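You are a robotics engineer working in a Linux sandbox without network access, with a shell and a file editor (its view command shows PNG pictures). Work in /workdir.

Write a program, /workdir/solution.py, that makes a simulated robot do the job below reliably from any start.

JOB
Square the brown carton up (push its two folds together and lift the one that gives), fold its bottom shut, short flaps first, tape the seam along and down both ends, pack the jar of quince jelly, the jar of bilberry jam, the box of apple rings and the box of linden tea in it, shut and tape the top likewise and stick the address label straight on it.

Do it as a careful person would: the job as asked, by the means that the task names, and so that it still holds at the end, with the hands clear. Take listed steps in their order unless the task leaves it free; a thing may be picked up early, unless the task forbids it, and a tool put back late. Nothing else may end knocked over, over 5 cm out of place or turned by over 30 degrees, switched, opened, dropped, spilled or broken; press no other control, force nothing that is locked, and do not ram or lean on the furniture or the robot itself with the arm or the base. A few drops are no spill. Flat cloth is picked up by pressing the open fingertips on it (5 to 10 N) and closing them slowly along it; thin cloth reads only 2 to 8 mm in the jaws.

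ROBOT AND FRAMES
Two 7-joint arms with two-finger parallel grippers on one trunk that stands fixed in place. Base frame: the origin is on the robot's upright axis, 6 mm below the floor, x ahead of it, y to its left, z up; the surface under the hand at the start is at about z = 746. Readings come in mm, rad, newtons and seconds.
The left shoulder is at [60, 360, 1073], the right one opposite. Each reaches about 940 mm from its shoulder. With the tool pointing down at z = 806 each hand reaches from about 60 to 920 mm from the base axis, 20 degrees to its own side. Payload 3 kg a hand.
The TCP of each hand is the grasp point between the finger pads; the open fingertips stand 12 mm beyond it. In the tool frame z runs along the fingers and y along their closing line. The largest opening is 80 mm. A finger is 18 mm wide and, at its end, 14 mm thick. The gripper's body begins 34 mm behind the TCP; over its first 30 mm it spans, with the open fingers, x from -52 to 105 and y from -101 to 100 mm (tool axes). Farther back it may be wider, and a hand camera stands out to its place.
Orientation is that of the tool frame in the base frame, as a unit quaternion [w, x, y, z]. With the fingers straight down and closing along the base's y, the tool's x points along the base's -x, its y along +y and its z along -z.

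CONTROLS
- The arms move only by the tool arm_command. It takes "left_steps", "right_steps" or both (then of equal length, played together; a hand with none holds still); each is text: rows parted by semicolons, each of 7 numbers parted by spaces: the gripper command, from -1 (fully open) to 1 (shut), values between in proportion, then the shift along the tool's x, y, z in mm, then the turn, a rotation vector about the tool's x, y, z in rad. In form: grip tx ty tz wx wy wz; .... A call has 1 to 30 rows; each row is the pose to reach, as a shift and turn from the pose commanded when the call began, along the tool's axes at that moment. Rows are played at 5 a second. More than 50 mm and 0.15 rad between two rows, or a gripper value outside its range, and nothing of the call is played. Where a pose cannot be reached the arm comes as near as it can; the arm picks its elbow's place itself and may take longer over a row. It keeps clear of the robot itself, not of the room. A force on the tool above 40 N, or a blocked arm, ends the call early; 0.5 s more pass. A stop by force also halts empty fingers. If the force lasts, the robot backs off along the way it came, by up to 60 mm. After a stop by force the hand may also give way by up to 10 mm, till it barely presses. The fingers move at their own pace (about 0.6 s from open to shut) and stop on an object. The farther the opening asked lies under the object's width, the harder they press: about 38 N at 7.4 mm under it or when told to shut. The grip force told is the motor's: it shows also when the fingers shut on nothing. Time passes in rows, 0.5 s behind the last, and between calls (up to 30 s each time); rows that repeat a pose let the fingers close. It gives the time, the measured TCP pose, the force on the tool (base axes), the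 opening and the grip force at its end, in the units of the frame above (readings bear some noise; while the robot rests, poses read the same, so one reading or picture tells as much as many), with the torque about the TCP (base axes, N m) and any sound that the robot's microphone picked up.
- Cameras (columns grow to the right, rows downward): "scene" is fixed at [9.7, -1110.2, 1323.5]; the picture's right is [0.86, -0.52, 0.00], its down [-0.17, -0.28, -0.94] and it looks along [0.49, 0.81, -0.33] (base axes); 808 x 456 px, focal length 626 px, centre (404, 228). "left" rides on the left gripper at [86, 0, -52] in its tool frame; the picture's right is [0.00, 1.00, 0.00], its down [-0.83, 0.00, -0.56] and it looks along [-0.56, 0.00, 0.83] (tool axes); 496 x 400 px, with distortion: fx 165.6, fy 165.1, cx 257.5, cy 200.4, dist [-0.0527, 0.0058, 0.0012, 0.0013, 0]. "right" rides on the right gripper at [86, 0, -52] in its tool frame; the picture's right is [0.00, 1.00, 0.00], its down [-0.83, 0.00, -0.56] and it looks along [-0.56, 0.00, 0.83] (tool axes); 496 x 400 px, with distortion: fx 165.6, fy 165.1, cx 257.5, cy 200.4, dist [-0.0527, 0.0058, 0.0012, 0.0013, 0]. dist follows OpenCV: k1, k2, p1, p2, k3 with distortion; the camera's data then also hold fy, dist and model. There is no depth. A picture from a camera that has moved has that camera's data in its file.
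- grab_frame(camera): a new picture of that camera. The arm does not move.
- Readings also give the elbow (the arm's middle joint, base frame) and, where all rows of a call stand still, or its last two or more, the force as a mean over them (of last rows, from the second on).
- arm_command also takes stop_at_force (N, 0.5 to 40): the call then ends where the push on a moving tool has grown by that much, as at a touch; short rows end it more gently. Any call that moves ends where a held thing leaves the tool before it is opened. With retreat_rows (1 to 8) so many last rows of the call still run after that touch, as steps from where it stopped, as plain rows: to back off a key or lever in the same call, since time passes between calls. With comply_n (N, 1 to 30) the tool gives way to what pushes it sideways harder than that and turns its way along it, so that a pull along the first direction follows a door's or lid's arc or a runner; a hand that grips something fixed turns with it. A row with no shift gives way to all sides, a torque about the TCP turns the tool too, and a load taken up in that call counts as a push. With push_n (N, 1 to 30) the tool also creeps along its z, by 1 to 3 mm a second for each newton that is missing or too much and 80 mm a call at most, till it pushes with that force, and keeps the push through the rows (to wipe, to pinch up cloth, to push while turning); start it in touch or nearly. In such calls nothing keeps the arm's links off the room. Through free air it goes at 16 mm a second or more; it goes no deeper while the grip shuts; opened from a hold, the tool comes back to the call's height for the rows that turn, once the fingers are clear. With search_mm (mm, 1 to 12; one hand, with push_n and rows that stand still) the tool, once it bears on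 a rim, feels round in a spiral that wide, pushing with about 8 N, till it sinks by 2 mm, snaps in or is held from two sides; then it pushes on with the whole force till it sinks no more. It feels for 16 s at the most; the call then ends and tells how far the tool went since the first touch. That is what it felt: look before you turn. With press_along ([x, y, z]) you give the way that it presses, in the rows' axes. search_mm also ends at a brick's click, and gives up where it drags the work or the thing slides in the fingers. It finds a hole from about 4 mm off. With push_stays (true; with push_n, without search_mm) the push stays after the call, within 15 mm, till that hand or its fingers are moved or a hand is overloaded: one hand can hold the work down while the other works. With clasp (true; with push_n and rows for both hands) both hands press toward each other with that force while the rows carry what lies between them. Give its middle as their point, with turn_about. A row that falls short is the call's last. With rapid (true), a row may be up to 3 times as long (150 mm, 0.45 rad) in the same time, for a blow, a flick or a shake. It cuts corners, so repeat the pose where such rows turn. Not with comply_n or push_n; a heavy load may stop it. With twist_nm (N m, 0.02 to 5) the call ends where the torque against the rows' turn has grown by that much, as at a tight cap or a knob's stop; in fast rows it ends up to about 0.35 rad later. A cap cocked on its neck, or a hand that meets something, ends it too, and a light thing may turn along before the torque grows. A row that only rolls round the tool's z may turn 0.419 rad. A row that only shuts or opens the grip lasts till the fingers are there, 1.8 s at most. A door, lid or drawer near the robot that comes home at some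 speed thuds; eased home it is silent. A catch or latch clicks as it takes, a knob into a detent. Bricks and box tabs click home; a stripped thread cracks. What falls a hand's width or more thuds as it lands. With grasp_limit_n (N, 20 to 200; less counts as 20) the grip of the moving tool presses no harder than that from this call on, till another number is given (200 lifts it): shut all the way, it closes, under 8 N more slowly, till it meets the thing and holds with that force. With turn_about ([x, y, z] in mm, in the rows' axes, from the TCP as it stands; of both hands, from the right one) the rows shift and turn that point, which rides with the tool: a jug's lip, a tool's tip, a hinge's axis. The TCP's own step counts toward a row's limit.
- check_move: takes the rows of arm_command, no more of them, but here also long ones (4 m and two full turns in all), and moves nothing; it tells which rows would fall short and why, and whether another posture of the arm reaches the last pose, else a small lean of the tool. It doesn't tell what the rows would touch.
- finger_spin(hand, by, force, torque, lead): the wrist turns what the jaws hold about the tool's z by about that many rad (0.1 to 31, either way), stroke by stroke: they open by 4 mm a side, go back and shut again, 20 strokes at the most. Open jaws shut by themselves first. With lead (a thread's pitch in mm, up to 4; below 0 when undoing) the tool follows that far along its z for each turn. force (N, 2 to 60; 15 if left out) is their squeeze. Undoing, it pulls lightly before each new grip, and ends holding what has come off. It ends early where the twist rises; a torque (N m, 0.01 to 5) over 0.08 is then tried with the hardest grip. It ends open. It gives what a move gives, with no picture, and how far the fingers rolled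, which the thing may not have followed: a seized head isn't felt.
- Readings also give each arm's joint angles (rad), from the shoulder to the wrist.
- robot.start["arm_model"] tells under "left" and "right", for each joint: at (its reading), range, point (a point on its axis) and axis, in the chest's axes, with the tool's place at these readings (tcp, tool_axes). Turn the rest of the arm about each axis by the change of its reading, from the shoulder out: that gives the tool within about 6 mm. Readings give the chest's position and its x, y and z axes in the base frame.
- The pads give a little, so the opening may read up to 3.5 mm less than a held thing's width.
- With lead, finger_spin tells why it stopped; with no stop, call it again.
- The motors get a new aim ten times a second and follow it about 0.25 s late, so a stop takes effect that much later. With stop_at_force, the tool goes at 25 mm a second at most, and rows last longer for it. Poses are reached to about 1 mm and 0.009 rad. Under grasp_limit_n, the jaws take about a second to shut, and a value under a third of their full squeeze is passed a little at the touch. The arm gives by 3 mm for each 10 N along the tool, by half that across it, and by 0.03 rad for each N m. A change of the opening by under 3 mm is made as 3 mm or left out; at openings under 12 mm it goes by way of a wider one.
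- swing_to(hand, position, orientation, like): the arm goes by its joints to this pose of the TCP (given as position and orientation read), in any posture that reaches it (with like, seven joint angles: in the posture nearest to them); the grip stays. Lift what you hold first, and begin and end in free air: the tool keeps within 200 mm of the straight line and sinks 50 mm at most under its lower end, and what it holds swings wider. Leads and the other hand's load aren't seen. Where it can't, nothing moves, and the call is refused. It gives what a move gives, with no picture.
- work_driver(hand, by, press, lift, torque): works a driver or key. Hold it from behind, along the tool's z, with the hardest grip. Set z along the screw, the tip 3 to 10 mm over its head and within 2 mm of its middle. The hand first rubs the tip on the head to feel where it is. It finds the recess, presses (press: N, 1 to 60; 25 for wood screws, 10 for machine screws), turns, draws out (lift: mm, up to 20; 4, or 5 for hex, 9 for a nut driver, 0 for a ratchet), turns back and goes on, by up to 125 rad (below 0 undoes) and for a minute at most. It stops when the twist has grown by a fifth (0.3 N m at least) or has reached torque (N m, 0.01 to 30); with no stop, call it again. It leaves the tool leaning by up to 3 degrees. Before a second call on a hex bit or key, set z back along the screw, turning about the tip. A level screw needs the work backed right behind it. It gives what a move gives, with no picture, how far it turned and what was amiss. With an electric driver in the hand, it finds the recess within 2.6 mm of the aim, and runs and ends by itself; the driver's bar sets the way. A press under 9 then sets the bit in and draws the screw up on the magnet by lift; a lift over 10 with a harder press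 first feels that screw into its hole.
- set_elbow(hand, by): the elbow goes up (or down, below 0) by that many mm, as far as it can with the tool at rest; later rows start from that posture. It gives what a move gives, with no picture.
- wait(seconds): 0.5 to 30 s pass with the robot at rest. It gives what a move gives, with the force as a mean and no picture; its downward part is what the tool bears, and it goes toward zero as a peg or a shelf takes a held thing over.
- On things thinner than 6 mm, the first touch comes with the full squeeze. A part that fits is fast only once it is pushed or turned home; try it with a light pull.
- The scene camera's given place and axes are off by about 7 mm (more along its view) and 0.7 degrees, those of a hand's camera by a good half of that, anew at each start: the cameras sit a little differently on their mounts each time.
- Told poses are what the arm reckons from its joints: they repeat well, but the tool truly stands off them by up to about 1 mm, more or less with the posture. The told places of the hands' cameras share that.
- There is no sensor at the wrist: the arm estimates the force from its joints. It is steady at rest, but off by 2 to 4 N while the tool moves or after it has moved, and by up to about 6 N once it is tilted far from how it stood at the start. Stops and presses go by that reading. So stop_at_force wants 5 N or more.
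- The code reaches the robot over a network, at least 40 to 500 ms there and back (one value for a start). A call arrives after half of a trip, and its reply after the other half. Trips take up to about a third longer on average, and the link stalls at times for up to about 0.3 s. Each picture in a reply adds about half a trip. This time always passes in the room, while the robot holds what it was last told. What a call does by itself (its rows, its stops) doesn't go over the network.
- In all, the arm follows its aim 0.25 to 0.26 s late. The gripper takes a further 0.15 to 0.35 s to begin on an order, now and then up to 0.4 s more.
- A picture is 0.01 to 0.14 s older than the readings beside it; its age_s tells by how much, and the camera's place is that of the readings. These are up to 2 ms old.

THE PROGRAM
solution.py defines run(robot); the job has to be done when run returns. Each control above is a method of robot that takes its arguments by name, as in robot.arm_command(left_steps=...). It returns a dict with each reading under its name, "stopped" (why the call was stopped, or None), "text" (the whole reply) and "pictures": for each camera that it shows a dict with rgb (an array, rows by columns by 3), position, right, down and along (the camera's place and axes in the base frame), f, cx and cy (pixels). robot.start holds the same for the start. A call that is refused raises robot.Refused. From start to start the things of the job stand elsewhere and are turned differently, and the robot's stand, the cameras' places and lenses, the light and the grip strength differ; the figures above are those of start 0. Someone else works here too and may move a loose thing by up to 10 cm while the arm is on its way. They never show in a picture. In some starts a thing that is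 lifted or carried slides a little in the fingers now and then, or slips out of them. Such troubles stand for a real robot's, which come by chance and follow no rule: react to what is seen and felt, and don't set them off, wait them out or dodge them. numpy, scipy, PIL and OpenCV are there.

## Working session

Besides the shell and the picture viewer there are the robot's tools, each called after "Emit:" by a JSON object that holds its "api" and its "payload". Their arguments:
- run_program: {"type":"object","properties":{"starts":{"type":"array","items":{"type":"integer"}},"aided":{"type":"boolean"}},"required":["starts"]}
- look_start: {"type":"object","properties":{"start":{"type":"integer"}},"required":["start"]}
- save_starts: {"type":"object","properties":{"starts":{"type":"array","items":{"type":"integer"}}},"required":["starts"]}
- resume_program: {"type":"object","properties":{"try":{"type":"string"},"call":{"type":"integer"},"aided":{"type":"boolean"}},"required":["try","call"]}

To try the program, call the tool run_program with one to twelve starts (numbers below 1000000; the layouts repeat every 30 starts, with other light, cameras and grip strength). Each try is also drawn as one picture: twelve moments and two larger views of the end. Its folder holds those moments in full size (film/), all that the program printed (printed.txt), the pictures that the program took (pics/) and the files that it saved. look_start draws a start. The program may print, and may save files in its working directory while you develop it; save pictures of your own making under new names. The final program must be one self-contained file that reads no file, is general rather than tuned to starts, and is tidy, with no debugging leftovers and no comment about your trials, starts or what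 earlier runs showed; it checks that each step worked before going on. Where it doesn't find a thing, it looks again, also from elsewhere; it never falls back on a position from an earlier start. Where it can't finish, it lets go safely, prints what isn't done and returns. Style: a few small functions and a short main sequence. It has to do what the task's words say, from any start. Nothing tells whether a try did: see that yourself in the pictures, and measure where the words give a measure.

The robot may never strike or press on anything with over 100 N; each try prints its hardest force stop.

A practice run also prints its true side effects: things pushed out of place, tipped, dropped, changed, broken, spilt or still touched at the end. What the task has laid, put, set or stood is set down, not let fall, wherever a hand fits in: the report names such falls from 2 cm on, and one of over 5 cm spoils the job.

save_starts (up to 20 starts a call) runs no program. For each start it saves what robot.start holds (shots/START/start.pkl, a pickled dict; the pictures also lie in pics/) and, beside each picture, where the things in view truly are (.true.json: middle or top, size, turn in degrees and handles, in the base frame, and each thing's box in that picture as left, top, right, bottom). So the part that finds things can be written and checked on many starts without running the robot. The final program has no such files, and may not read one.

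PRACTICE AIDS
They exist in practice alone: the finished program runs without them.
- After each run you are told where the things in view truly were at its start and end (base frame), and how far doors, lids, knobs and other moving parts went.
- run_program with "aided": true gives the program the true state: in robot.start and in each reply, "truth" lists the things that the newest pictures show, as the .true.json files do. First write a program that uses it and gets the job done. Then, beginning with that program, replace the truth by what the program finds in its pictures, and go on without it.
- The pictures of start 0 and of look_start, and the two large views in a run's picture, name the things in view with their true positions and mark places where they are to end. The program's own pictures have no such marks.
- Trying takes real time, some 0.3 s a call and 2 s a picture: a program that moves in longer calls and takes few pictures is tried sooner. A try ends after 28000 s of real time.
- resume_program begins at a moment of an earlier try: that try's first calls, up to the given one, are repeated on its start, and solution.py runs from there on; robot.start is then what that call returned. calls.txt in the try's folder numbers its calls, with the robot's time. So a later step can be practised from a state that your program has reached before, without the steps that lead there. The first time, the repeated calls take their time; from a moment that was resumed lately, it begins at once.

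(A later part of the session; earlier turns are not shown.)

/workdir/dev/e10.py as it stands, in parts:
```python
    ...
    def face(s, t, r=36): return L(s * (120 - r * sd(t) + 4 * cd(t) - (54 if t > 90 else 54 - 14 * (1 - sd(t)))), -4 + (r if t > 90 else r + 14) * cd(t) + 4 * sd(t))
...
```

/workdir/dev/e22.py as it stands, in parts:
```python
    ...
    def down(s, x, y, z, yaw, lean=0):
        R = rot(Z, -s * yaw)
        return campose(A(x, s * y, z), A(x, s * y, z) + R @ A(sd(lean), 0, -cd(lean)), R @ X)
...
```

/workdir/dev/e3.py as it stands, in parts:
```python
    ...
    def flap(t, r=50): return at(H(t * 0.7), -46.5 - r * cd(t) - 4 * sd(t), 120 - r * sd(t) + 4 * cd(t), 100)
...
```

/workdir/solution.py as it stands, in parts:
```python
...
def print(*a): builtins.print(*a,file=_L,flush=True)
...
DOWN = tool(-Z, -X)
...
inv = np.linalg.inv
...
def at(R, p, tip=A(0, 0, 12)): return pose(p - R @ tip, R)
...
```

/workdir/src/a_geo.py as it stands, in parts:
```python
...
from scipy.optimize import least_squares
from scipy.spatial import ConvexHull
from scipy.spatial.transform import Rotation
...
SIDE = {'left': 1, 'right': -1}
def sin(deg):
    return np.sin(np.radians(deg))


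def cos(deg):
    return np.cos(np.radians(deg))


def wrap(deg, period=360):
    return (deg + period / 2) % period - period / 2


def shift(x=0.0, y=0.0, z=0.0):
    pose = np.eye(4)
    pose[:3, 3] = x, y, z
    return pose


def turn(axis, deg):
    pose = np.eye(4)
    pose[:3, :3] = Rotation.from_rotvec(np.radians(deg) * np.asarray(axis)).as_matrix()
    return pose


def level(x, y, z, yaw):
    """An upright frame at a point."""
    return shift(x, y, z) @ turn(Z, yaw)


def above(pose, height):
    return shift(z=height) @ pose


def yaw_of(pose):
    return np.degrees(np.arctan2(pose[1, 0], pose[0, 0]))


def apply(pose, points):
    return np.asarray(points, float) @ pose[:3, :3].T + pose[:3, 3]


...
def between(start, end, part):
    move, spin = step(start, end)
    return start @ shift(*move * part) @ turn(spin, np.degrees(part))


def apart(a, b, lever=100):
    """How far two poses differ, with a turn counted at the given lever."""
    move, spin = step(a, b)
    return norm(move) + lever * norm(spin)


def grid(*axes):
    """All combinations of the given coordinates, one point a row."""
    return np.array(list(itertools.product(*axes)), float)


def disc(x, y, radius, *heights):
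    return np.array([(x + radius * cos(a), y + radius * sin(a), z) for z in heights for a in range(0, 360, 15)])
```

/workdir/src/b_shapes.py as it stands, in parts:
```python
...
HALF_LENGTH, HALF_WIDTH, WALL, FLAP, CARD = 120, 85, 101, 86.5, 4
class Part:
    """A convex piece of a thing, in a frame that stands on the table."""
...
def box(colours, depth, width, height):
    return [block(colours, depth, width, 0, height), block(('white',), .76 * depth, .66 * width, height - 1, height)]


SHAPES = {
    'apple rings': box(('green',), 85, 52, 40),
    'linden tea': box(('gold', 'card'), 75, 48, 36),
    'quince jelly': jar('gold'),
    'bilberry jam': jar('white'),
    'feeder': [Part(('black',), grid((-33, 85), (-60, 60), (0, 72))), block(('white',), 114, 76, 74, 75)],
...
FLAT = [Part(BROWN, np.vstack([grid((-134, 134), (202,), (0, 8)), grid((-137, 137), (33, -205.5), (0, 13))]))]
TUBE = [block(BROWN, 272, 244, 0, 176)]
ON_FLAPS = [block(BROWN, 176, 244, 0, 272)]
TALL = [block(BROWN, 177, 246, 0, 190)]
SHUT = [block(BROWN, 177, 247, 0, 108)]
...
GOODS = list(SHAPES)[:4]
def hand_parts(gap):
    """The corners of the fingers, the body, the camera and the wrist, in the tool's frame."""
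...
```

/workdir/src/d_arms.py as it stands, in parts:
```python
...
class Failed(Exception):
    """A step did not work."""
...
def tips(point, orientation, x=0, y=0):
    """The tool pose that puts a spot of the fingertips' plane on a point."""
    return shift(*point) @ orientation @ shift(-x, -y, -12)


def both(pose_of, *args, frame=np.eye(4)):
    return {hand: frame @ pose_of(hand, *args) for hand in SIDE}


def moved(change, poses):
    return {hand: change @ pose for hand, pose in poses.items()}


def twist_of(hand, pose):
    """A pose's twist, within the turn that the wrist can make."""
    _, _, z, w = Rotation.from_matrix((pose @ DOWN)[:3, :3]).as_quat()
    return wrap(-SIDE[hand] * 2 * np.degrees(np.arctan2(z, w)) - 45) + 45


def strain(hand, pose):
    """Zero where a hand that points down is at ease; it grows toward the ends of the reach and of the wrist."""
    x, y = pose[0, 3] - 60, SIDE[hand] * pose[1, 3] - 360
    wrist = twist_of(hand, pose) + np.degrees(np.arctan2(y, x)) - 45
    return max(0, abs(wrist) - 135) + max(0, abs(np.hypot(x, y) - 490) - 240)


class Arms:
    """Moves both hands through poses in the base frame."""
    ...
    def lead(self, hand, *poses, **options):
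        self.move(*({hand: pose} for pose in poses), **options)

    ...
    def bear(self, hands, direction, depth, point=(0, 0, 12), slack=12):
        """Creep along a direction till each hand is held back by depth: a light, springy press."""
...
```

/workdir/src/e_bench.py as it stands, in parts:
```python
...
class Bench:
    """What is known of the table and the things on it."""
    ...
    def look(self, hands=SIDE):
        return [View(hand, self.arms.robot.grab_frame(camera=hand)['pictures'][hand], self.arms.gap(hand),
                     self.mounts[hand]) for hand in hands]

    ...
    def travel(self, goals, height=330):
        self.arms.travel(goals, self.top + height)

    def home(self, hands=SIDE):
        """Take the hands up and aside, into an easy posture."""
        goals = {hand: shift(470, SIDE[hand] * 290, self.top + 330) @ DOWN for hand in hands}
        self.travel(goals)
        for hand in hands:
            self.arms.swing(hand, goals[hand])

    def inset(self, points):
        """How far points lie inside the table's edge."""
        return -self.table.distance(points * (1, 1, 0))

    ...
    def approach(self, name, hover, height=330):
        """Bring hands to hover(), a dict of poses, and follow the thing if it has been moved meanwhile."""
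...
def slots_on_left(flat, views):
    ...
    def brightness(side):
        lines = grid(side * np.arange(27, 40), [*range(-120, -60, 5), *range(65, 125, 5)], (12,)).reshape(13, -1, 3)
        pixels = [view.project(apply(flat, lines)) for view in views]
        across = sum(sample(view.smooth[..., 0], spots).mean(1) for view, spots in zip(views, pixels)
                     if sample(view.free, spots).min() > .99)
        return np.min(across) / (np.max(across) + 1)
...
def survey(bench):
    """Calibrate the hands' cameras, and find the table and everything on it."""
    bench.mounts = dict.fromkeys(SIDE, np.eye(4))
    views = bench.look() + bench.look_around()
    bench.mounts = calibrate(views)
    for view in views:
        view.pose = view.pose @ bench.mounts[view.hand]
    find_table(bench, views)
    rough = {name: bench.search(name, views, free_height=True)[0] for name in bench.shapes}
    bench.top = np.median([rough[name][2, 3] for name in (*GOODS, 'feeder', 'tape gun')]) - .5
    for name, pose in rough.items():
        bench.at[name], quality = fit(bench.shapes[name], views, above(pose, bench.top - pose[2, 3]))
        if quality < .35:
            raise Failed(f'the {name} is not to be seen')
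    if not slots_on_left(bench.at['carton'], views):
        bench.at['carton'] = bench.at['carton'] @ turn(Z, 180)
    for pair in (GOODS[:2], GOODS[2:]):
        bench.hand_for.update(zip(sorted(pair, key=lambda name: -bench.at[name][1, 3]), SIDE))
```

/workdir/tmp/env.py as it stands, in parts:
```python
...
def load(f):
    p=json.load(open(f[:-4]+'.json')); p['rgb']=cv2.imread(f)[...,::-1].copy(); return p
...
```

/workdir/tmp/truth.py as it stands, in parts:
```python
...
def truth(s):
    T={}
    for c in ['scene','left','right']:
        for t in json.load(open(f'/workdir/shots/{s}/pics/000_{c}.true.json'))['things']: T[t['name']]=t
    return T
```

```bash
cd /workdir && python3 - <<'EOF'
p='src/e_bench.py'; s=open(p).read()
s=s.replace("lines = grid(side * np.arange(27, 40), [*range(-120, -60, 5), *range(65, 125, 5)], (12,)).reshape(13, -1, 3)","lines = grid([*range(-120, -60, 5), *range(65, 125, 5)], side * np.arange(22, 46), (12,)).reshape(24, 24, 3)").replace("spots).mean(1) for","spots).mean(0) for")
open(p,'w').write(s)
EOF
cat > src/f_poses.py <<'EOF'
# ------------------------------------------------------------------ hand poses at the carton
# The carton's frame stands on the table under its middle, with y along its length.

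FLAT_TO_TUBE = shift(y=HALF_WIDTH)
GUN_GRIP = shift(-46, -17, 31) @ DOWN
ROLLER = apply(inv(GUN_GRIP), (142.5, -51.5, 29))


def fold_stop(lean):
    """The left fingertips on the table against the fold that stays, leaning away from the wall as it rises."""
    return tips((0, HALF_LENGTH + lean / 8, 2.5 + 18 * sin(lean) + max(0, lean - 26) / 2), aim('left', lean, 90), -9)


def fold_lift(angle):
    """The right fingertips against the fold that gives."""
    point = 0, -HALF_LENGTH - 166 * cos(angle), 166 * sin(angle) - 1 - angle / 9
    return tips(point, aim('right', 12, 90), -9)


def cradle(angle, off=0):
    """The open right hand round the rising fold: one finger under it, one over it."""
    point = 0, -HALF_LENGTH - 130 * cos(angle) - CARD * sin(angle) - off, 130 * sin(angle) + CARD * (1 - cos(angle))
    return tips(point, aim('right', 69 - angle / 3.8), y=-32.5)


def flap_tuck(angle):
    """The left fingertips on the lying carton's left bottom flap."""
    point = -46.5 - 55 * cos(angle) - CARD * sin(angle), HALF_LENGTH - 55 * sin(angle) + CARD * cos(angle), 103
    return tips(point, turn(Z, angle / 2) @ aim('left', 80, -90))


def clasp(hand, height, roll, off=0):
    """Open fingertips on an end wall, rolled about the carton's length, with the wrist raised."""
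    tilt = 14 * cos(roll)
    point = 0, SIDE[hand] * (HALF_LENGTH + off + 7 * abs(sin(tilt))), 0
    return shift(z=height) @ turn(Y, roll) @ tips(point, aim(hand, 90 - tilt, -90))


def on_flap(hinge, angle, radius):
    """Distance from the carton's middle and height over the hinge of a spot on a flap's outer face."""
    return hinge - radius * sin(angle) + CARD * cos(angle), radius * cos(angle) + CARD * sin(angle)


def edge_press(end, angle, depth):
    """The shut left fingers on the free edge of a short flap."""
    along, height = on_flap(HALF_LENGTH - 2 * cos(angle), angle, FLAP - 2 * sin(angle))
    return tips((5, end * along, height - CARD - depth), aim('left', pitch=22), -9)


def short_press(hand, angle):
    """The open left hand from above, or the right one from the side, on its short flap."""
    if hand == 'left':
        along, height = on_flap(HALF_LENGTH, angle, 78)
        return tips((5, along, height - CARD), aim(hand, pitch=22), -9, 42)
    along, height = on_flap(HALF_LENGTH - 5, min(angle + 5, 88), 30)
    return tips((-87, -along, height - CARD), aim(hand, 80, -90), -9)


def long_pinch(hand, angle, off=0):
    """A hand from the side round the end of a long flap: the right has the near one, the left the far one."""
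    pose = shift(-HALF_WIDTH) @ turn(Y, angle) @ shift(-2, -110 - off, 72) @ aim('right', 80, -90)
    return turn(Z, 90 + 90 * SIDE[hand]) @ pose


def long_press(hand, angle, rise=0):
    """Shut fingers from above on the same long flap."""
    across, height = on_flap(HALF_WIDTH, angle, 68)
    return turn(Z, 90 + 90 * SIDE[hand]) @ tips((-across, -85, height + rise), aim('right', 15, 90), 9, -12)


def gun_at(along, height, pitch):
    """The right hand with the gun's roller over the seam (along x), the gun's nose pitched down."""
    return shift(along, 0, height) @ turn(Y, pitch) @ turn(X, 90) @ DOWN @ shift(*-ROLLER)


EOF
cat > src/g_plan.py <<'EOF'
# ------------------------------------------------------------------ where to work


def filled(corners, spacing):
    """Points that fill the box round some corners."""
    return grid(*(np.linspace(low, high, int((high - low) / spacing) + 2)
                  for low, high in zip(corners.min(0), corners.max(0))))


def hand_cloud(poses, gap=80, spacing=35):
    points = np.vstack([filled(part, spacing) for part in hand_parts(gap)])
    return np.vstack([apply(pose, points) for pose in poses])


def thinned(*clouds):
    points = np.vstack(clouds)
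    return points[np.unique((points / 30).round(), axis=0, return_index=True)[1]]


def spaces():
    """The space that each part of the work takes up, as points in the carton's frame."""
    squaring = [fold_stop(0), fold_stop(38), fold_lift(2), cradle(35, 50), flap_tuck(80),
                *both(clasp, 105, -45, 25).values()]
    folding = [pose for poses in (both(clasp, 104, -180, 25), both(clasp, 86, 0, 25),
                                  both(long_pinch, 70, frame=shift(z=WALL))) for pose in poses.values()]
    taping = [shift(z=109) @ gun_at(*place) for place in ((150, -50, 100), (-127, -55, 12), (-160, -55, 60))]
    gun = apply(inv(GUN_GRIP), np.vstack([part.corners for part in SHAPES['tape gun']]))
    standing = np.vstack([disc(0, 0, radius, 10, 100) for radius in (50, 100, 152)])
    return {'squaring': thinned(apply(inv(FLAT_TO_TUBE), filled(FLAT[0].corners, 30)), hand_cloud(squaring)),
            'folding': thinned(standing, hand_cloud(folding)),
            'taping': thinned(standing, *(apply(pose, gun) for pose in taping), hand_cloud(taping))}


def choose_spot(bench, space, xs, ys, yaws, ideal):
    """The pose near the ideal one that keeps a space clear of what stays put, with the carton well on the table."""
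    def cost(place):
        spot = level(*place[:2], bench.top, place[2])
        room = bench.room(apply(spot, space), FIXED).min()
        tight = max(0, 25 - room) + 3 * max(0, 8 - room) + 2 * max(0, 115 - bench.inset(spot[:3, 3]))
        return tight + norm((place - ideal) * (1, 1, 6)) / 12
    x, y, yaw = min(grid(xs, ys, yaws), key=cost)
    return level(x, y, bench.top, yaw)


def slide_path(bench, start, goal):
    """Poses that take the flat carton to a goal, by the way that keeps it farthest from what stays put."""
    sheet = filled(FLAT[0].corners, 30)[::2]
    spin = wrap(yaw_of(goal) - yaw_of(start))

    def path(x, y, part):
        via = shift(x, y) @ start @ turn(Z, part * spin)
        return [between(a, b, t) for a, b in ((start, via), (via, goal)) for t in np.linspace(1 / 6, 1, 6)]

    def cost(poses):
        room = bench.room(np.array([apply(pose, sheet) for pose in poses]), FIXED).min(1)
        middles = np.array([start, *poses])[:, :3, 3]
        return (np.sum(np.maximum(0, 20 - room) ** 2) + np.sum(np.maximum(0, 100 - bench.inset(middles)) ** 2)
                + norm(np.diff(middles, axis=0), axis=1).sum())
    return min((path(*via) for via in grid(range(-120, 81, 40), range(-120, 121, 40), (0, .5))), key=cost)


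def plan(bench):
    """Choose where to square, fold and tape the carton. Gives the points that have to be clear for that."""
    space = spaces()
    ranges = {'squaring': (range(440, 631, 15), range(-50, 141, 15), range(-24, 25, 6), (530, 50, 0)),
              'folding': (range(440, 601, 10), range(-90, 61, 10), (0,), (510, 0, 0)),
              'taping': (range(440, 551, 10), range(40, 101, 10), (2,), (510, 70, 2))}
    bench.spots = {work: choose_spot(bench, space[work], *ranges[work]) for work in space}
    start = bench.at['carton']
    path = [start] + slide_path(bench, start, bench.spots['squaring'] @ inv(FLAT_TO_TUBE))
    return np.vstack([apply(bench.spots[work], space[work]) for work in space]
                     + [thinned(*(apply(pose, filled(FLAT[0].corners, 30)) for pose in path))])


# ------------------------------------------------------------------ carrying the goods


def size_of(bench, name):
    return np.ptp(np.vstack([part.corners for part in bench.shapes[name]]), axis=0)


def grip_cost(bench, name, hand, pose):
    """Zero for a grip that is easy to reach and leaves room to every other thing."""
    points = hand_cloud([pose, above(pose, 60)], size_of(bench, name)[1] + 16, 20)
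    room = bench.room(points, set(bench.at) - {name}).min()
    return strain(hand, pose) + max(0, 15 - room) + 5 * max(0, 4 - room)


def choose_grip(bench, name, hand):
    """The best grip from above: on a jar's lid or across a box."""
    yaws = range(0, 360, 180 if name in BOXES else 15)
    grips = [bench.at[name] @ level(0, 0, size_of(bench, name)[2] - 5, yaw) @ DOWN for yaw in yaws]
    return min(grips, key=lambda grip: grip_cost(bench, name, hand, grip) + abs(twist_of(hand, grip) - 20) / 90)


def take(bench, name, hand, choose, width, limit):
    """Grip a thing at the pose that choose() gives. Gives the thing's pose in the hand."""
    arms = bench.arms
    for _ in range(3):
        arms.opening[hand] = 80
        bench.approach(name, lambda: {hand: above(choose(), 75)})
        grip = choose()
        arms.opening[hand] = min(80, width + 20)
        if apart(above(grip, 75), arms.aimed[hand]) > 40:
            bench.travel({hand: above(grip, 75)}, 200)
        arms.lead(hand, above(grip, 40), grip, speed=90)
        arms.grip([hand], 0, limit)
        if abs(arms.gap(hand) - width) < 5:
            return inv(grip) @ bench.at[name]
        arms.grip([hand], min(80, width + 30))
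        bench.locate(name)
    raise Failed(f'the {name} could not be gripped')


def carry(bench, name, deliver):
    """Pick up one of the goods and let deliver(hand, held) put it down; fetch it again if it slips."""
    hand = bench.hand_for[name]
    for _ in range(4):
        width = size_of(bench, name)[1] if name in BOXES else 44
        held = take(bench, name, hand, lambda: choose_grip(bench, name, hand), width, 20)
        try:
            return deliver(hand, held)
        except Slipped:
            fallen = bench.arms.pose(hand) @ held
            bench.at[name] = level(*fallen[:2, 3], bench.top, yaw_of(fallen))
            bench.arms.opening[hand] = 80
            bench.locate(name)
    raise Failed(f'the {name} keeps slipping')


def parking_grip(bench, name, hand, held, busy):
    """The hand's pose that sets a held thing down near by, on the table and out of the way."""
    start = bench.at[name]
    places = grid(range(280, 960, 20), SIDE[hand] * np.arange(0, 700, 20), (bench.top,))
    others = bench.room(places + Z * 10, set(bench.at) - {name, 'carton'})
    cost = (4 * np.maximum(0, 80 - KDTree(busy).query(places + Z * 45)[0]) + np.maximum(0, 85 - others)
            + 4 * np.maximum(0, 40 - bench.inset(places)) + norm(places - start[:3, 3], axis=1) / 30)
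    options = [(cost[i] + abs(spin) / 40, level(*places[i], yaw_of(start) + spin) @ inv(held))
               for i in np.argsort(cost)[:60] for spin in range(-90, 91, 30)]
    return min(options, key=lambda option: option[0] + 2 * grip_cost(bench, name, hand, option[1]))[1]


def park(bench, name, busy):
    def deliver(hand, held):
        goal = parking_grip(bench, name, hand, held, busy)
        bench.travel({hand: above(goal, 15)}, 330)
        bench.arms.lead(hand, goal, speed=25)
        bench.arms.grip([hand], bench.arms.gap(hand) + 20)
        bench.arms.lead(hand, above(goal, 75))
        bench.at[name] = goal @ held
        if not bench.in_place(name, bench.look([hand])):
            bench.locate(name)
    carry(bench, name, deliver)


def make_room(bench):
    """Set aside the goods that stand where the work is to be done."""
    busy = plan(bench)
    for name in sorted(GOODS, key=lambda name: -size_of(bench, name)[2]):
        if bench.room(busy, [name]).min() < 18:
            bench.home()
            park(bench, name, busy)


EOF
cat > src/h_carton.py <<'EOF'
# ------------------------------------------------------------------ erecting and shutting the carton


def slide_flat(bench):
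    """Slide the flat carton to its spot under the fingertips of both hands."""
    arms, goal = bench.arms, bench.spots['squaring'] @ inv(FLAT_TO_TUBE)
    for _ in range(5):
        start = bench.locate('carton')
        if apart(start, goal, 200) < 16:
            return
        path = [pose @ inv(start) for pose in slide_path(bench, start, goal) if abs(yaw_of(inv(start) @ pose)) < 110]
        frame = level(*start[:3, 3], -yaw_of(path[-1]) / 2)
        press = both(lambda hand: tips((0, SIDE[hand] * 110, 11), aim(hand, 12, 90), 9), frame=frame)
        arms.opening = dict.fromkeys(SIDE, 0)
        bench.travel(moved(shift(z=150), press))
        if bench.in_place('carton', bench.look()):
            arms.move(moved(shift(z=12), press))
            arms.move(press, speed=20)
            press = arms.bear(SIDE, -Z, 3)
            arms.move(*(moved(change, press) for change in path), speed=90, spin=30)
        arms.move(moved(shift(z=30), arms.aimed))
        arms.opening = dict.fromkeys(SIDE, 80)
    raise Failed('the flat carton does not slide to its place')


def square_up(bench):
    """Push the folds together, lift the right one till the walls are square, and tuck a flap in to keep them so."""
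    arms = bench.arms
    slide_flat(bench)
    arms.opening = dict.fromkeys(SIDE, 50)
    beside = {'left': shift(y=10) @ fold_stop(0), 'right': shift(y=-14) @ fold_lift(2)}
    tube = bench.approach('carton', lambda: moved(above(bench.at['carton'], 130) @ FLAT_TO_TUBE, beside)) @ FLAT_TO_TUBE
    arms.move(moved(above(tube, 15), beside))
    arms.move(moved(tube, beside), {'left': tube @ fold_stop(0), 'right': tube @ fold_lift(2)}, speed=25)
    pressed = arms.bear(['right'], tube[:3, 1], 2.5)['right'] @ inv(fold_lift(2))
    arms.move(*({'left': tube @ fold_stop(a / 4), 'right': pressed @ fold_lift(a)} for a in range(6, 51, 4)), speed=35)
    arms.lead('right', pressed @ shift(y=-50) @ fold_lift(40), speed=60)
    arms.opening['right'] = 65
    arms.lead('right', above(tube @ cradle(35, 50), 20), tube @ cradle(32, 40), tube @ cradle(34), speed=100)
    arms.move(*({'left': tube @ fold_stop(lean), 'right': tube @ cradle(angle)}
                for angle, lean in ((45, 12), (55, 16), (65, 22), (75, 28), (85, 35), (92, 38))), speed=60)
    arms.lead('right', above(arms.aimed['right'], -6), speed=20)
    arms.bear(['right'], -Z, 4.5)
    arms.lead('left', tube @ shift(y=15, z=3) @ fold_stop(38), speed=30)
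    arms.opening['left'] = 0
    arms.lead('left', tube @ shift(y=30, z=130) @ fold_stop(38), tube @ tips((-50, 190, 220), aim('left', 70)),
              tube @ shift(y=25, z=30) @ flap_tuck(-10))
    tuck = [tube @ flap_tuck(angle) for angle in range(-10, 81, 15)]
    arms.lead('left', *tuck, *tuck[::-1], tube @ shift(y=40) @ flap_tuck(-10), speed=50)
    arms.lead('right', tube @ shift(y=-60, z=30) @ cradle(92), speed=50)
    arms.opening = dict.fromkeys(SIDE, 80)
    bench.shapes['carton'], bench.at['carton'] = TUBE, tube


def roll_over(bench, start, end, shape):
    """Clasp the carton by its end walls, roll it from one (height, roll) to another, and set it on the folding spot."""
    arms, spot = bench.arms, bench.spots['folding']
    arms.opening = dict.fromkeys(SIDE, 80)
    bench.locate('carton')
    carton = bench.approach('carton', lambda: both(lookout, frame=bench.at['carton']))
    bench.travel(both(clasp, *start, 25, frame=carton), 300)
    arms.move(both(clasp, *start, frame=carton), speed=25)
    arms.move(*(both(clasp, 180, start[1] + t * (end[1] - start[1]), frame=between(carton, spot, t))
                for t in np.linspace(0, 1, 13)), both(clasp, end[0] + 12, end[1], frame=spot), speed=100)
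    arms.move(both(clasp, *end, frame=spot), both(clasp, *end, 25, frame=spot), speed=25)
    arms.move(both(clasp, 200, end[1], 40, frame=spot), both(clasp, 330, end[1], 80, frame=spot))
    bench.shapes['carton'], bench.at['carton'] = shape, spot
    bench.locate('carton')


def lookout(hand):
    return shift(0, SIDE[hand] * 200, 340) @ aim(hand, 0, 45)


def stand_up(bench):
    roll_over(bench, (105, -45), (137, 45), ON_FLAPS)


def turn_over(bench):
    roll_over(bench, (105, -180), (85, 0), TALL)


def crease(arms, rim, end):
    """Fold a short flap down by its edge, so that it stays half shut."""
    arms.lead('left', rim @ edge_press(end, 0, -50), rim @ edge_press(end, 0, -8))
    arms.lead('left', rim @ edge_press(end, 0, 3), speed=20)
    arms.lead('left', *(rim @ edge_press(end, a, 3 - min(a, 40) / 30) for a in range(10, 91, 10)),
              rim @ edge_press(end, 90, 8), speed=40)
    arms.lead('left', *(rim @ edge_press(end, a, 0) for a in (90, 75, 60, 45, 35)), rim @ edge_press(end, 35, -50),
              speed=80)


def fold_shut(bench, height, ends):
    """Fold the short flaps, then the long ones, and slide the carton under both hands to the taping spot."""
    arms = bench.arms
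    for end in ends:
        rim = above(bench.approach('carton', lambda: both(lookout, frame=bench.at['carton'])), height)
        arms.opening['left'] = 0
        bench.home(['right'])
        crease(arms, rim, end)
        arms.opening['left'] = 80
        bench.locate('carton')
    rim = above(bench.at['carton'], height)
    bench.travel({'left': rim @ short_press('left', 30), 'right': rim @ shift(y=-50, z=25) @ short_press('right', 30)})
    arms.lead('right', above(rim @ short_press('right', 30), 25))
    arms.move(*(both(short_press, angle, frame=rim) for angle in (30, 45, 60, 75, 92)), speed=40)
    arms.lead('right', rim @ long_pinch('right', 0), speed=80)
    arms.grip(['right'], 0)
    arms.lead('right', *(rim @ long_pinch('right', angle) for angle in (10, 22, 34, 45)), spin=20)
    arms.lead('left', *(rim @ tips(point, aim('left', pitch=22), -9) for point in ((12, 0, 30), (20, 0, 120))), speed=80)
    arms.lead('right', *(rim @ long_pinch('right', angle) for angle in (55, 64, 72)), spin=20)
    arms.opening['left'] = 50
    arms.lead('left', shift(y=100, z=30) @ arms.aimed['left'], above(rim @ long_pinch('left', 0, 120), 60),
              rim @ long_pinch('left', 0, 60), rim @ long_pinch('left', 0))
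    arms.grip(['left'], 0)
    arms.lead('left', *(rim @ long_pinch('left', angle) for angle in range(8, 69, 12)), spin=20)
    arms.move(both(long_pinch, 55, frame=rim), both(long_pinch, 36, frame=rim), spin=30)
    arms.grip(SIDE, 30)
    arms.move(both(long_pinch, 36, 60, frame=rim))
    arms.opening = dict.fromkeys(SIDE, 0)
    bench.travel(both(long_press, 15, 15, frame=rim), height + 140)
    arms.move(*(both(long_press, angle, frame=rim) for angle in (15, 30, 45, 55)), speed=50)
    arms.move(*(both(long_press, angle, frame=rim) for angle in (70, 80, 90)), speed=25)
    goal = bench.spots['taping'] @ turn(Z, 90)
    rim = steer(bench, goal) @ rim
    arms.move(*(both(long_press, angle, frame=rim) for angle in (90, 70, 50, 30)), both(long_press, 30, 70, frame=rim),
              speed=80)
    unwind(bench)


def steer(bench, goal):
    """Press on the shut carton with both hands and slide it to a pose. Gives the motion."""
    start, press = bench.at['carton'], bench.arms.bear(SIDE, -Z, 3.5)
    bench.arms.move(*(moved(between(start, goal, t) @ inv(start), press) for t in np.linspace(.1, 1, 10)),
                    speed=100, spin=30)
    bench.at['carton'] = goal
    return goal @ inv(start)


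def unwind(bench):
    """Part the hands where they stand one behind the other over the carton."""
    carton = bench.at['carton']
    bench.arms.move(*(moved(carton @ turn(Z, angle) @ inv(carton), bench.arms.aimed) for angle in (-20, -40, -60)))
    bench.arms.opening = dict.fromkeys(SIDE, 80)
    bench.home()


def fold_bottom(bench):
    fold_shut(bench, FLAP + WALL, [-1])
    bench.shapes['carton'] = TALL


def fold_top(bench):
    fold_shut(bench, CARD + WALL, [-1, 1])
    bench.shapes['carton'] = SHUT


EOF
cat > src/z_main.py <<'EOF'
# ------------------------------------------------------------------ the job

STEPS = [survey, make_room, square_up, stand_up, fold_bottom]
EOF
sed -i 's/^from scipy.spatial import ConvexHull/from scipy.spatial import ConvexHull, KDTree/' src/a_geo.py
sed -i "s/^GOODS = .*/BOXES, JARS = ('apple rings', 'linden tea'), ('quince jelly', 'bilberry jam')\nGOODS, FIXED = BOXES + JARS, ('feeder', 'tape gun', 'leaflet')/" src/b_shapes.py
sed -i "s/(GOODS\[:2\], GOODS\[2:\])/(BOXES, JARS)/" src/e_bench.py
cat > dev/wrap.py <<'EOF'

# ---- development wrapper
import base64, builtins, json, pickle, sys, time, traceback, zlib
np.set_printoptions(precision=1, suppress=True, linewidth=250)
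_L = open('log.txt', 'w')
def log(*a): builtins.print(*a, file=_L, flush=True)
NAMES = {'apple rings': ('box of apple rings', 90), 'linden tea': ('box of linden tea', 90), 'quince jelly': ('jar of quince jelly', 0), 'bilberry jam': ('jar of bilberry jam', 0), 'feeder': ('address label', 90), 'tape gun': ('blue tape gun', 0), 'leaflet': ('leaflet', 90)}
PIV = {'left bottom': (0, 120, 46.5), 'right bottom': (0, -120, 46.5), 'left top': (0, 120, -46.5), 'right top': (0, -120, -46.5),
       'front bottom': (85, 0, 50.5), 'back bottom': (-85, 0, 50.5), 'front top': (85, 0, -50.5), 'back top': (-85, 0, -50.5)}
def f1(v, n=0): return '(' + ','.join('%.*f' % (n, x) for x in v) + ')'
def fp(T): return f1([*T[:2, 3], yaw_of(T)], 1)
def carton_truth(t):
    got = {n: t['brown carton ' + n + ' flap'] for n in PIV if 'brown carton ' + n + ' flap' in t}
    s = ' '.join('%s%s=%.0f' % (n[0], n.split()[1][0], g['now']) for n, g in got.items() if abs(g['now']) > 2)
    w = [t[n]['now'] if 'back' not in n else 180 - t[n]['now'] for n in t if n.endswith(' wall') and 'now' in t[n]]
    if w: s += ' w=%.0f' % w[0]
    if len(got) >= 4:
        a = np.array([PIV[n] for n in got], float); p = np.array([g['pivot'] for g in got.values()], float)
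        R = Rotation.align_vectors(p - p.mean(0), a - a.mean(0))[0].as_matrix()
        s += ' c' + f1(p.mean(0) - R @ a.mean(0), 1) + ' yaw%.1f' % np.degrees(np.arctan2(-R[0, 1], R[1, 1])) + ' up%.0f' % np.degrees(np.arccos(R[2, 2].clip(-1, 1)))
    return s
def where():
    fs = [f for f in traceback.extract_stack()[:-2] if f.name not in ('call', 'move', 'lead', 'run', '<module>', '<listcomp>', 'spy', 'look') and f.filename == where.__code__.co_filename]
    return '>'.join(dict.fromkeys(f.name for f in fs[-3:])) + ':%d' % ([f.lineno for f in fs if f.name not in ('travel', 'home', 'bear', 'grip', 'swing', 'approach', 'locate')] or [0])[-1]
class Spy:
    def __init__(s, robot, n):
        s.r, s.n, s.start, s.Refused, s.truth, s.fresh = robot, n, robot.start, robot.Refused, {}, {}
    def __getattr__(s, name):
        def spy(**k):
            s.n += 1
            r = getattr(s.r, name)(**k)
            if name == 'grab_frame':
                t = {t['name']: t for t in r.get('truth') or []}; s.truth.update(t); s.fresh.update(t)
                return r
            if 'left_position' not in r: return r
            s.fresh = {}; s.pending = (s.n, where(), [h for h in SIDE if h + '_steps' in k], r)
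            return r
        return spy
def report(arms):
    n, w, hands, r = arms.robot.pending
    extra = [l for l in r['text'].split('\n') if l and not l.startswith(('left_', 'right_', 'chest', 'time_s', 'truth', 'stops so far', 'left joints allow', 'right joints allow', 'hardest press'))]
    if 'home' in w and not extra or 'look_around' in w and not extra: return
    log('[%d] %.0fs %s' % (n, r['time_s'], w), *('%s%s e%s F%s g%.0f' % (h[0].upper(), f1(r[h + '_position']), f1((arms.pose(h) - arms.aimed[h])[:3, 3]), f1(r[h + '_force']), r[h + '_finger_gap']) for h in hands), ('## ' + ' | '.join(extra)[:330]) if extra else '')
def patch():
    move, call, in_place, locate = Arms.move, Arms.call, Bench.in_place, Bench.locate
    def spy(self, *a, **k):
        move(self, *a, **k); report(self)
        if any(w in self.robot.pending[1] for w in WATCH) and 'home' not in self.robot.pending[1]:
            self.robot.grab_frame(camera='scene'); log('      pic', self.robot.n, carton_truth(self.robot.fresh))
    Arms.move = spy
    def spy(self, *a, **k):
        try: call(self, *a, **k)
        except Failed: report(self); log('   q', [self.reply[h + '_joint angles'] for h in SIDE]); raise
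        if 'leant' in self.reply['text']: report(self)
    Arms.call = spy
    def seen(b, name):
        t = b.arms.robot.fresh
        if name == 'carton': return carton_truth(t)
        t = t.get(NAMES[name][0]) if name in NAMES else None
        return t and f1([*t['centre'], t['yaw'] + NAMES[name][1], t['tilt']])
    global fit
    fit0 = fit; Q = []
    def fit(*a, **k):
        r = fit0(*a, **k); Q.append(r[1]); return r
    def spy(self, name, *a, **k):
        Q.clear(); r = in_place(self, name, *a, **k); log('   [%d] in_place' % self.arms.robot.n, name, r, f1(Q[-6:], 2), fp(self.at[name]), 'true', seen(self, name)); return r
    Bench.in_place = spy
    def spy(self, name, *a, **k):
        Q.clear()
        try: return locate(self, name, *a, **k)
        finally: log('   [%d] locate' % self.arms.robot.n, name, f1(Q[-6:], 2), fp(self.at[name]), 'true', seen(self, name))
    Bench.locate = spy
def freeze(v):
    if isinstance(v, Part): return ('PART', v.colours, v.corners.tolist())
    if isinstance(v, np.ndarray): return ('ARR', v.tolist())
    if isinstance(v, dict): return {k: freeze(x) for k, x in v.items()}
    if isinstance(v, list):
        for n, g in [*globals().items(), *(('SHAPES[%r]' % k, x) for k, x in SHAPES.items())]:
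            if g is v: return ('NAME', n)
        return [freeze(x) for x in v]
    return v.item() if isinstance(v, np.generic) else v
def thaw(v):
    if isinstance(v, dict): return {k: thaw(x) for k, x in v.items()}
    if isinstance(v, list) and v:
        if v[0] == 'PART': return Part(tuple(v[1]), np.array(v[2]))
        if v[0] == 'ARR': return np.array(v[1])
        if v[0] == 'NAME': return eval(v[1])
        return [thaw(x) for x in v]
    return v
def run(robot):
    patch(); spy = Spy(robot, STATE['calls'] if STATE else 0); bench = Bench(spy)
    steps = [s if callable(s) else s[0] for s in STEPS]; names = [s.__name__ for s in steps]
    if STATE:
        vars(bench).update(thaw(STATE['bench'])); vars(bench.arms).update(thaw(STATE['arms']))
    try:
        for act in steps[names.index(STATE['step']) if STATE else 0: names.index(LAST) + 1 if LAST else None] + [None]:
            name = act.__name__ if act else (names + ['end'])[names.index(LAST or names[-1]) + 1]
            json.dump(dict(step=name, calls=spy.n, bench=freeze({k: v for k, v in vars(bench).items() if k != 'arms'}), arms=freeze(dict(aimed=bench.arms.aimed, opening=bench.arms.opening))), open('state_%s.json' % name, 'w'))
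            log('=====', name, 'call', spy.n, 't', bench.arms.reply['time_s'])
            if act: attempt(bench, act) if 'attempt' in globals() else act(bench)
            if name == 'survey':
                json.dump(spy.truth, open('truth.json', 'w'))
                log('top %.1f' % bench.top, [t['foot_top_z'][0] for n, t in spy.truth.items() if 'quince' in n], *(n + fp(p) for n, p in bench.at.items()))
            if name == 'make_room' and act: log(*(n + fp(p) + ' room %.0f' % bench.room(apply(p, spaces()[n]), FIXED).min() for n, p in bench.spots.items()))
    except Failed as e:
        log('FAILED', name, str(e)[:200]); print('FAILED', name)
    except Exception:
        log('CRASH', traceback.format_exc()[-900:]); print('CRASH', name)
    for c in ('scene', 'left', 'right'): spy.grab_frame(camera=c)
    log('END', carton_truth(spy.fresh))
EOF
cat > b.sh <<'EOF'
#!/bin/bash
# [WATCH=a,b] ./b.sh [LAST|-] [RUNPREFIX STEP]
cd /workdir
{ cat src/*.py; echo "WATCH = [w for w in '$WATCH'.split(',') if w]"; L=${1:--}; [ "$L" = - ] && echo "LAST = None" || echo "LAST = '$L'"
cat dev/wrap.py
if [ -n "$2" ]; then F=$(ls runs/$2*/state_$3.json | head -1); echo "STATE = json.loads('''$(cat $F)''')"; [ -n "$4" ] && echo "STATE['step'] = '$4'"; python3 -c "import json;print('resume','$F',json.load(open('$F'))['calls'])" >&2; else echo "STATE = None"; fi; } > solution.py
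python3 -m py_compile solution.py
EOF
chmod +x b.sh; WATCH=square_up,roll_over,fold_shut,crease ./b.sh
```

```text
(no output)
```

Emit:
{"api": "run_program", "payload": {"starts": [1,2], "aided": true}}

```text
start 1: the program ran to its end; ended at 95 s after 48 calls; force stops 0; side effects: none; picture: runs/037_start1/film.png
truly, at the start (base frame, mm): jar of quince jelly middle [420.0, 257.0, 771.0], turned 8.0 degrees; brown carton inside top [475.0, -2.0, 829.0], turned -94.0 degrees; jar of bilberry jam middle [479.0, -364.0, 771.0], turned -35.0 degrees; box of apple rings middle [337.0, -310.0, 760.0], turned -105.0 degrees; box of linden tea middle [548.0, 176.0, 758.0], turned -24.0 degrees; address label middle [606.0, 296.0, 816.0], turned -85.0 degrees; brown carton right wall middle [504.0, -210.0, 745.0], turned to 2.0 degrees (shut 90.0, open 0.0); brown carton back wall middle [507.0, -175.0, 752.0], turned to 178.0 degrees (shut 90.0, open 0.0); brown carton right bottom flap middle [414.0, -204.0, 745.0], turned to -0.0 degrees (shut 90.0, open 0.0); brown carton back bottom flap middle [413.0, -168.0, 752.0], turned to 0.0 degrees (shut 90.0, open 0.0); brown carton right top flap middle [594.0, -217.0, 745.0], turned to -0.0 degrees (shut 90.0, open 0.0); brown carton back top flap middle [600.0, -182.0, 752.0], turned to 0.0 degrees (shut 90.0, open 0.0); label feeder middle [632.0, 298.0, 778.0], turned -85.0 degrees; brown carton front bottom flap middle [426.0, 1.0, 742.0], turned to 0.0 degrees (shut 90.0, open 0.0); leaflet middle [794.0, -281.0, 873.0], turned -99.0 degrees; brown carton left bottom flap middle [432.0, 36.0, 749.0], turned to 0.0 degrees (shut 90.0, open 0.0)
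truly, at the end (base frame, mm): brown carton middle [519.0, -6.0, 742.0], turned -94.0 degrees; jar of quince jelly middle [500.0, 460.0, 772.0], turned 8.0 degrees; brown carton inside top [475.0, -2.0, 829.0], turned -94.0 degrees; jar of bilberry jam middle [341.0, -440.0, 772.0], turned -35.0 degrees; box of apple rings middle [337.0, -310.0, 760.0], turned -105.0 degrees; box of linden tea middle [548.0, 176.0, 758.0], turned -24.0 degrees; address label middle [606.0, 296.0, 816.0], turned -85.0 degrees; blue tape gun middle [487.0, -540.0, 769.0], turned -4.0 degrees; brown carton right bottom flap middle [414.0, -204.0, 745.0], turned to -0.0 degrees (shut 90.0, open 0.0); brown carton back bottom flap middle [413.0, -168.0, 752.0], turned to 0.0 degrees (shut 90.0, open 0.0); brown carton right wall middle [504.0, -210.0, 745.0], turned to 2.0 degrees (shut 90.0, open 0.0); brown carton back wall middle [507.0, -175.0, 752.0], turned to 178.0 degrees (shut 90.0, open 0.0); label feeder middle [632.0, 298.0, 778.0], turned -85.0 degrees; brown carton right top flap middle [594.0, -217.0, 745.0], turned to -0.0 degrees (shut 90.0, open 0.0); brown carton back top flap middle [600.0, -182.0, 752.0], turned to 0.0 degrees (shut 90.0, open 0.0); brown carton left bottom flap middle [432.0, 36.0, 749.0], turned to 0.0 degrees (shut 90.0, open 0.0)
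truly, parts that move: brown carton right wall turns from 90 (shut) to 0 (open) degrees: 2 at the start, 2 to 2 on the way, 2 at the end; brown carton back wall turns from 90 (shut) to 0 (open) degrees: 178 at the start, 178 to 178 on the way, 178 at the end; brown carton right bottom flap turns from 90 (shut) to 0 (open) degrees: -0 at the start, -0 to -0 on the way, -0 at the end; brown carton back bottom flap turns from 90 (shut) to 0 (open) degrees: 0 at the start, 0 to 0 on the way, 0 at the end; brown carton right top flap turns from 90 (shut) to 0 (open) degrees: -0 at the start, -0 to -0 on the way, -0 at the end; brown carton back top flap turns from 90 (shut) to 0 (open) degrees: 0 at the start, 0 to 0 on the way, 0 at the end; brown carton front bottom flap turns from 90 (shut) to 0 (open) degrees: 0 at the start, 0 to 0 on the way, 0 at the end; brown carton left bottom flap turns from 90 (shut) to 0 (open) degrees: 0 at the start, 0 to 0 on the way, 0 at the end
FAILED make_room

start 2: the program ran to its end; ended at 196 s after 112 calls; force stops 0; side effects: none; picture: runs/037_start2/film.png
truly, at the start (base frame, mm): brown carton middle [469.0, -71.0, 752.0], turned 2.0 degrees; jar of quince jelly middle [386.0, 203.0, 781.0], turned -160.0 degrees; brown carton inside top [470.0, -115.0, 838.0], turned 2.0 degrees; jar of bilberry jam middle [660.0, -278.0, 781.0], turned -91.0 degrees; box of apple rings middle [373.0, -291.0, 770.0], turned -16.0 degrees; box of linden tea middle [572.0, 311.0, 768.0], turned -48.0 degrees; address label middle [675.0, 151.0, 825.0], turned -67.0 degrees; label feeder middle [698.0, 161.0, 787.0], turned -67.0 degrees; brown carton front bottom flap middle [472.0, -165.0, 752.0], turned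 to 0.0 degrees (shut 90.0, open 0.0); brown carton left bottom flap middle [437.0, -162.0, 758.0], turned to 0.0 degrees (shut 90.0, open 0.0); brown carton back bottom flap middle [642.0, -159.0, 761.0], turned to 0.0 degrees (shut 90.0, open 0.0); brown carton back top flap middle [636.0, 28.0, 761.0], turned to 0.0 degrees (shut 90.0, open 0.0); brown carton left wall middle [434.0, -72.0, 758.0], turned to 2.0 degrees (shut 90.0, open 0.0); brown carton right bottom flap middle [677.0, -154.0, 755.0], turned to -0.0 degrees (shut 90.0, open 0.0); brown carton back wall middle [639.0, -65.0, 761.0], turned to 178.0 degrees (shut 90.0, open 0.0); brown carton front top flap middle [466.0, 23.0, 752.0], turned to 0.0 degrees (shut 90.0, open 0.0)
truly, at the end (base frame, mm): brown carton middle [465.0, 36.0, 752.0], turned -87.0 degrees; brown carton inside top [420.0, 33.0, 838.0], turned -87.0 degrees; jar of bilberry jam middle [700.0, -340.0, 781.0], turned -91.0 degrees; box of apple rings middle [379.0, -441.0, 770.0], turned -17.0 degrees; box of linden tea middle [572.0, 311.0, 768.0], turned -48.0 degrees; address label middle [675.0, 151.0, 825.0], turned -67.0 degrees; brown carton left wall middle [463.0, 72.0, 770.0], turned to 9.6 degrees (shut 90.0, open 0.0); brown carton back wall middle [475.0, -132.0, 784.0], turned to 170.4 degrees (shut 90.0, open 0.0); brown carton left bottom flap middle [373.0, 67.0, 770.0], turned to 0.0 degrees (shut 90.0, open 0.0); brown carton left top flap middle [553.0, 77.0, 769.0], turned to 0.2 degrees (shut 90.0, open 0.0); brown carton back bottom flap middle [381.0, -137.0, 784.0], turned to 0.5 degrees (shut 90.0, open 0.0); brown carton back top flap middle [568.0, -126.0, 784.0], turned to 0.0 degrees (shut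 90.0, open 0.0); brown carton right wall middle [477.0, -168.0, 766.0], turned to 9.6 degrees (shut 90.0, open 0.0); brown carton front bottom flap middle [371.0, 30.0, 752.0], turned to 0.4 degrees (shut 90.0, open 0.0); brown carton front top flap middle [559.0, 41.0, 752.0], turned to 0.4 degrees (shut 90.0, open 0.0); brown carton right bottom flap middle [387.0, -173.0, 766.0], turned to -0.2 degrees (shut 90.0, open 0.0)
truly, parts that move: brown carton front bottom flap turns from 90 (shut) to 0 (open) degrees: 0 at the start, 0 to 0.5 on the way, 0.4 at the end; brown carton left bottom flap turns from 90 (shut) to 0 (open) degrees: 0 at the start, 0 to 0 on the way, 0 at the end; brown carton back bottom flap turns from 90 (shut) to 0 (open) degrees: 0 at the start, 0 to 0.5 on the way, 0.5 at the end; brown carton back top flap turns from 90 (shut) to 0 (open) degrees: 0 at the start, 0 to 0 on the way, 0 at the end; brown carton left wall turns from 90 (shut) to 0 (open) degrees: 2 at the start, 2 to 51.6 on the way, 9.6 at the end; brown carton right bottom flap turns from 90 (shut) to 0 (open) degrees: -0 at the start, -0.2 to -0 on the way, -0.2 at the end; brown carton back wall turns from 90 (shut) to 0 (open) degrees: 178 at the start, 128.4 to 178 on the way, 170.4 at the end; brown carton front top flap turns from 90 (shut) to 0 (open) degrees: 0 at the start, 0 to 0.4 on the way, 0.4 at the end
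FAILED square_up
```

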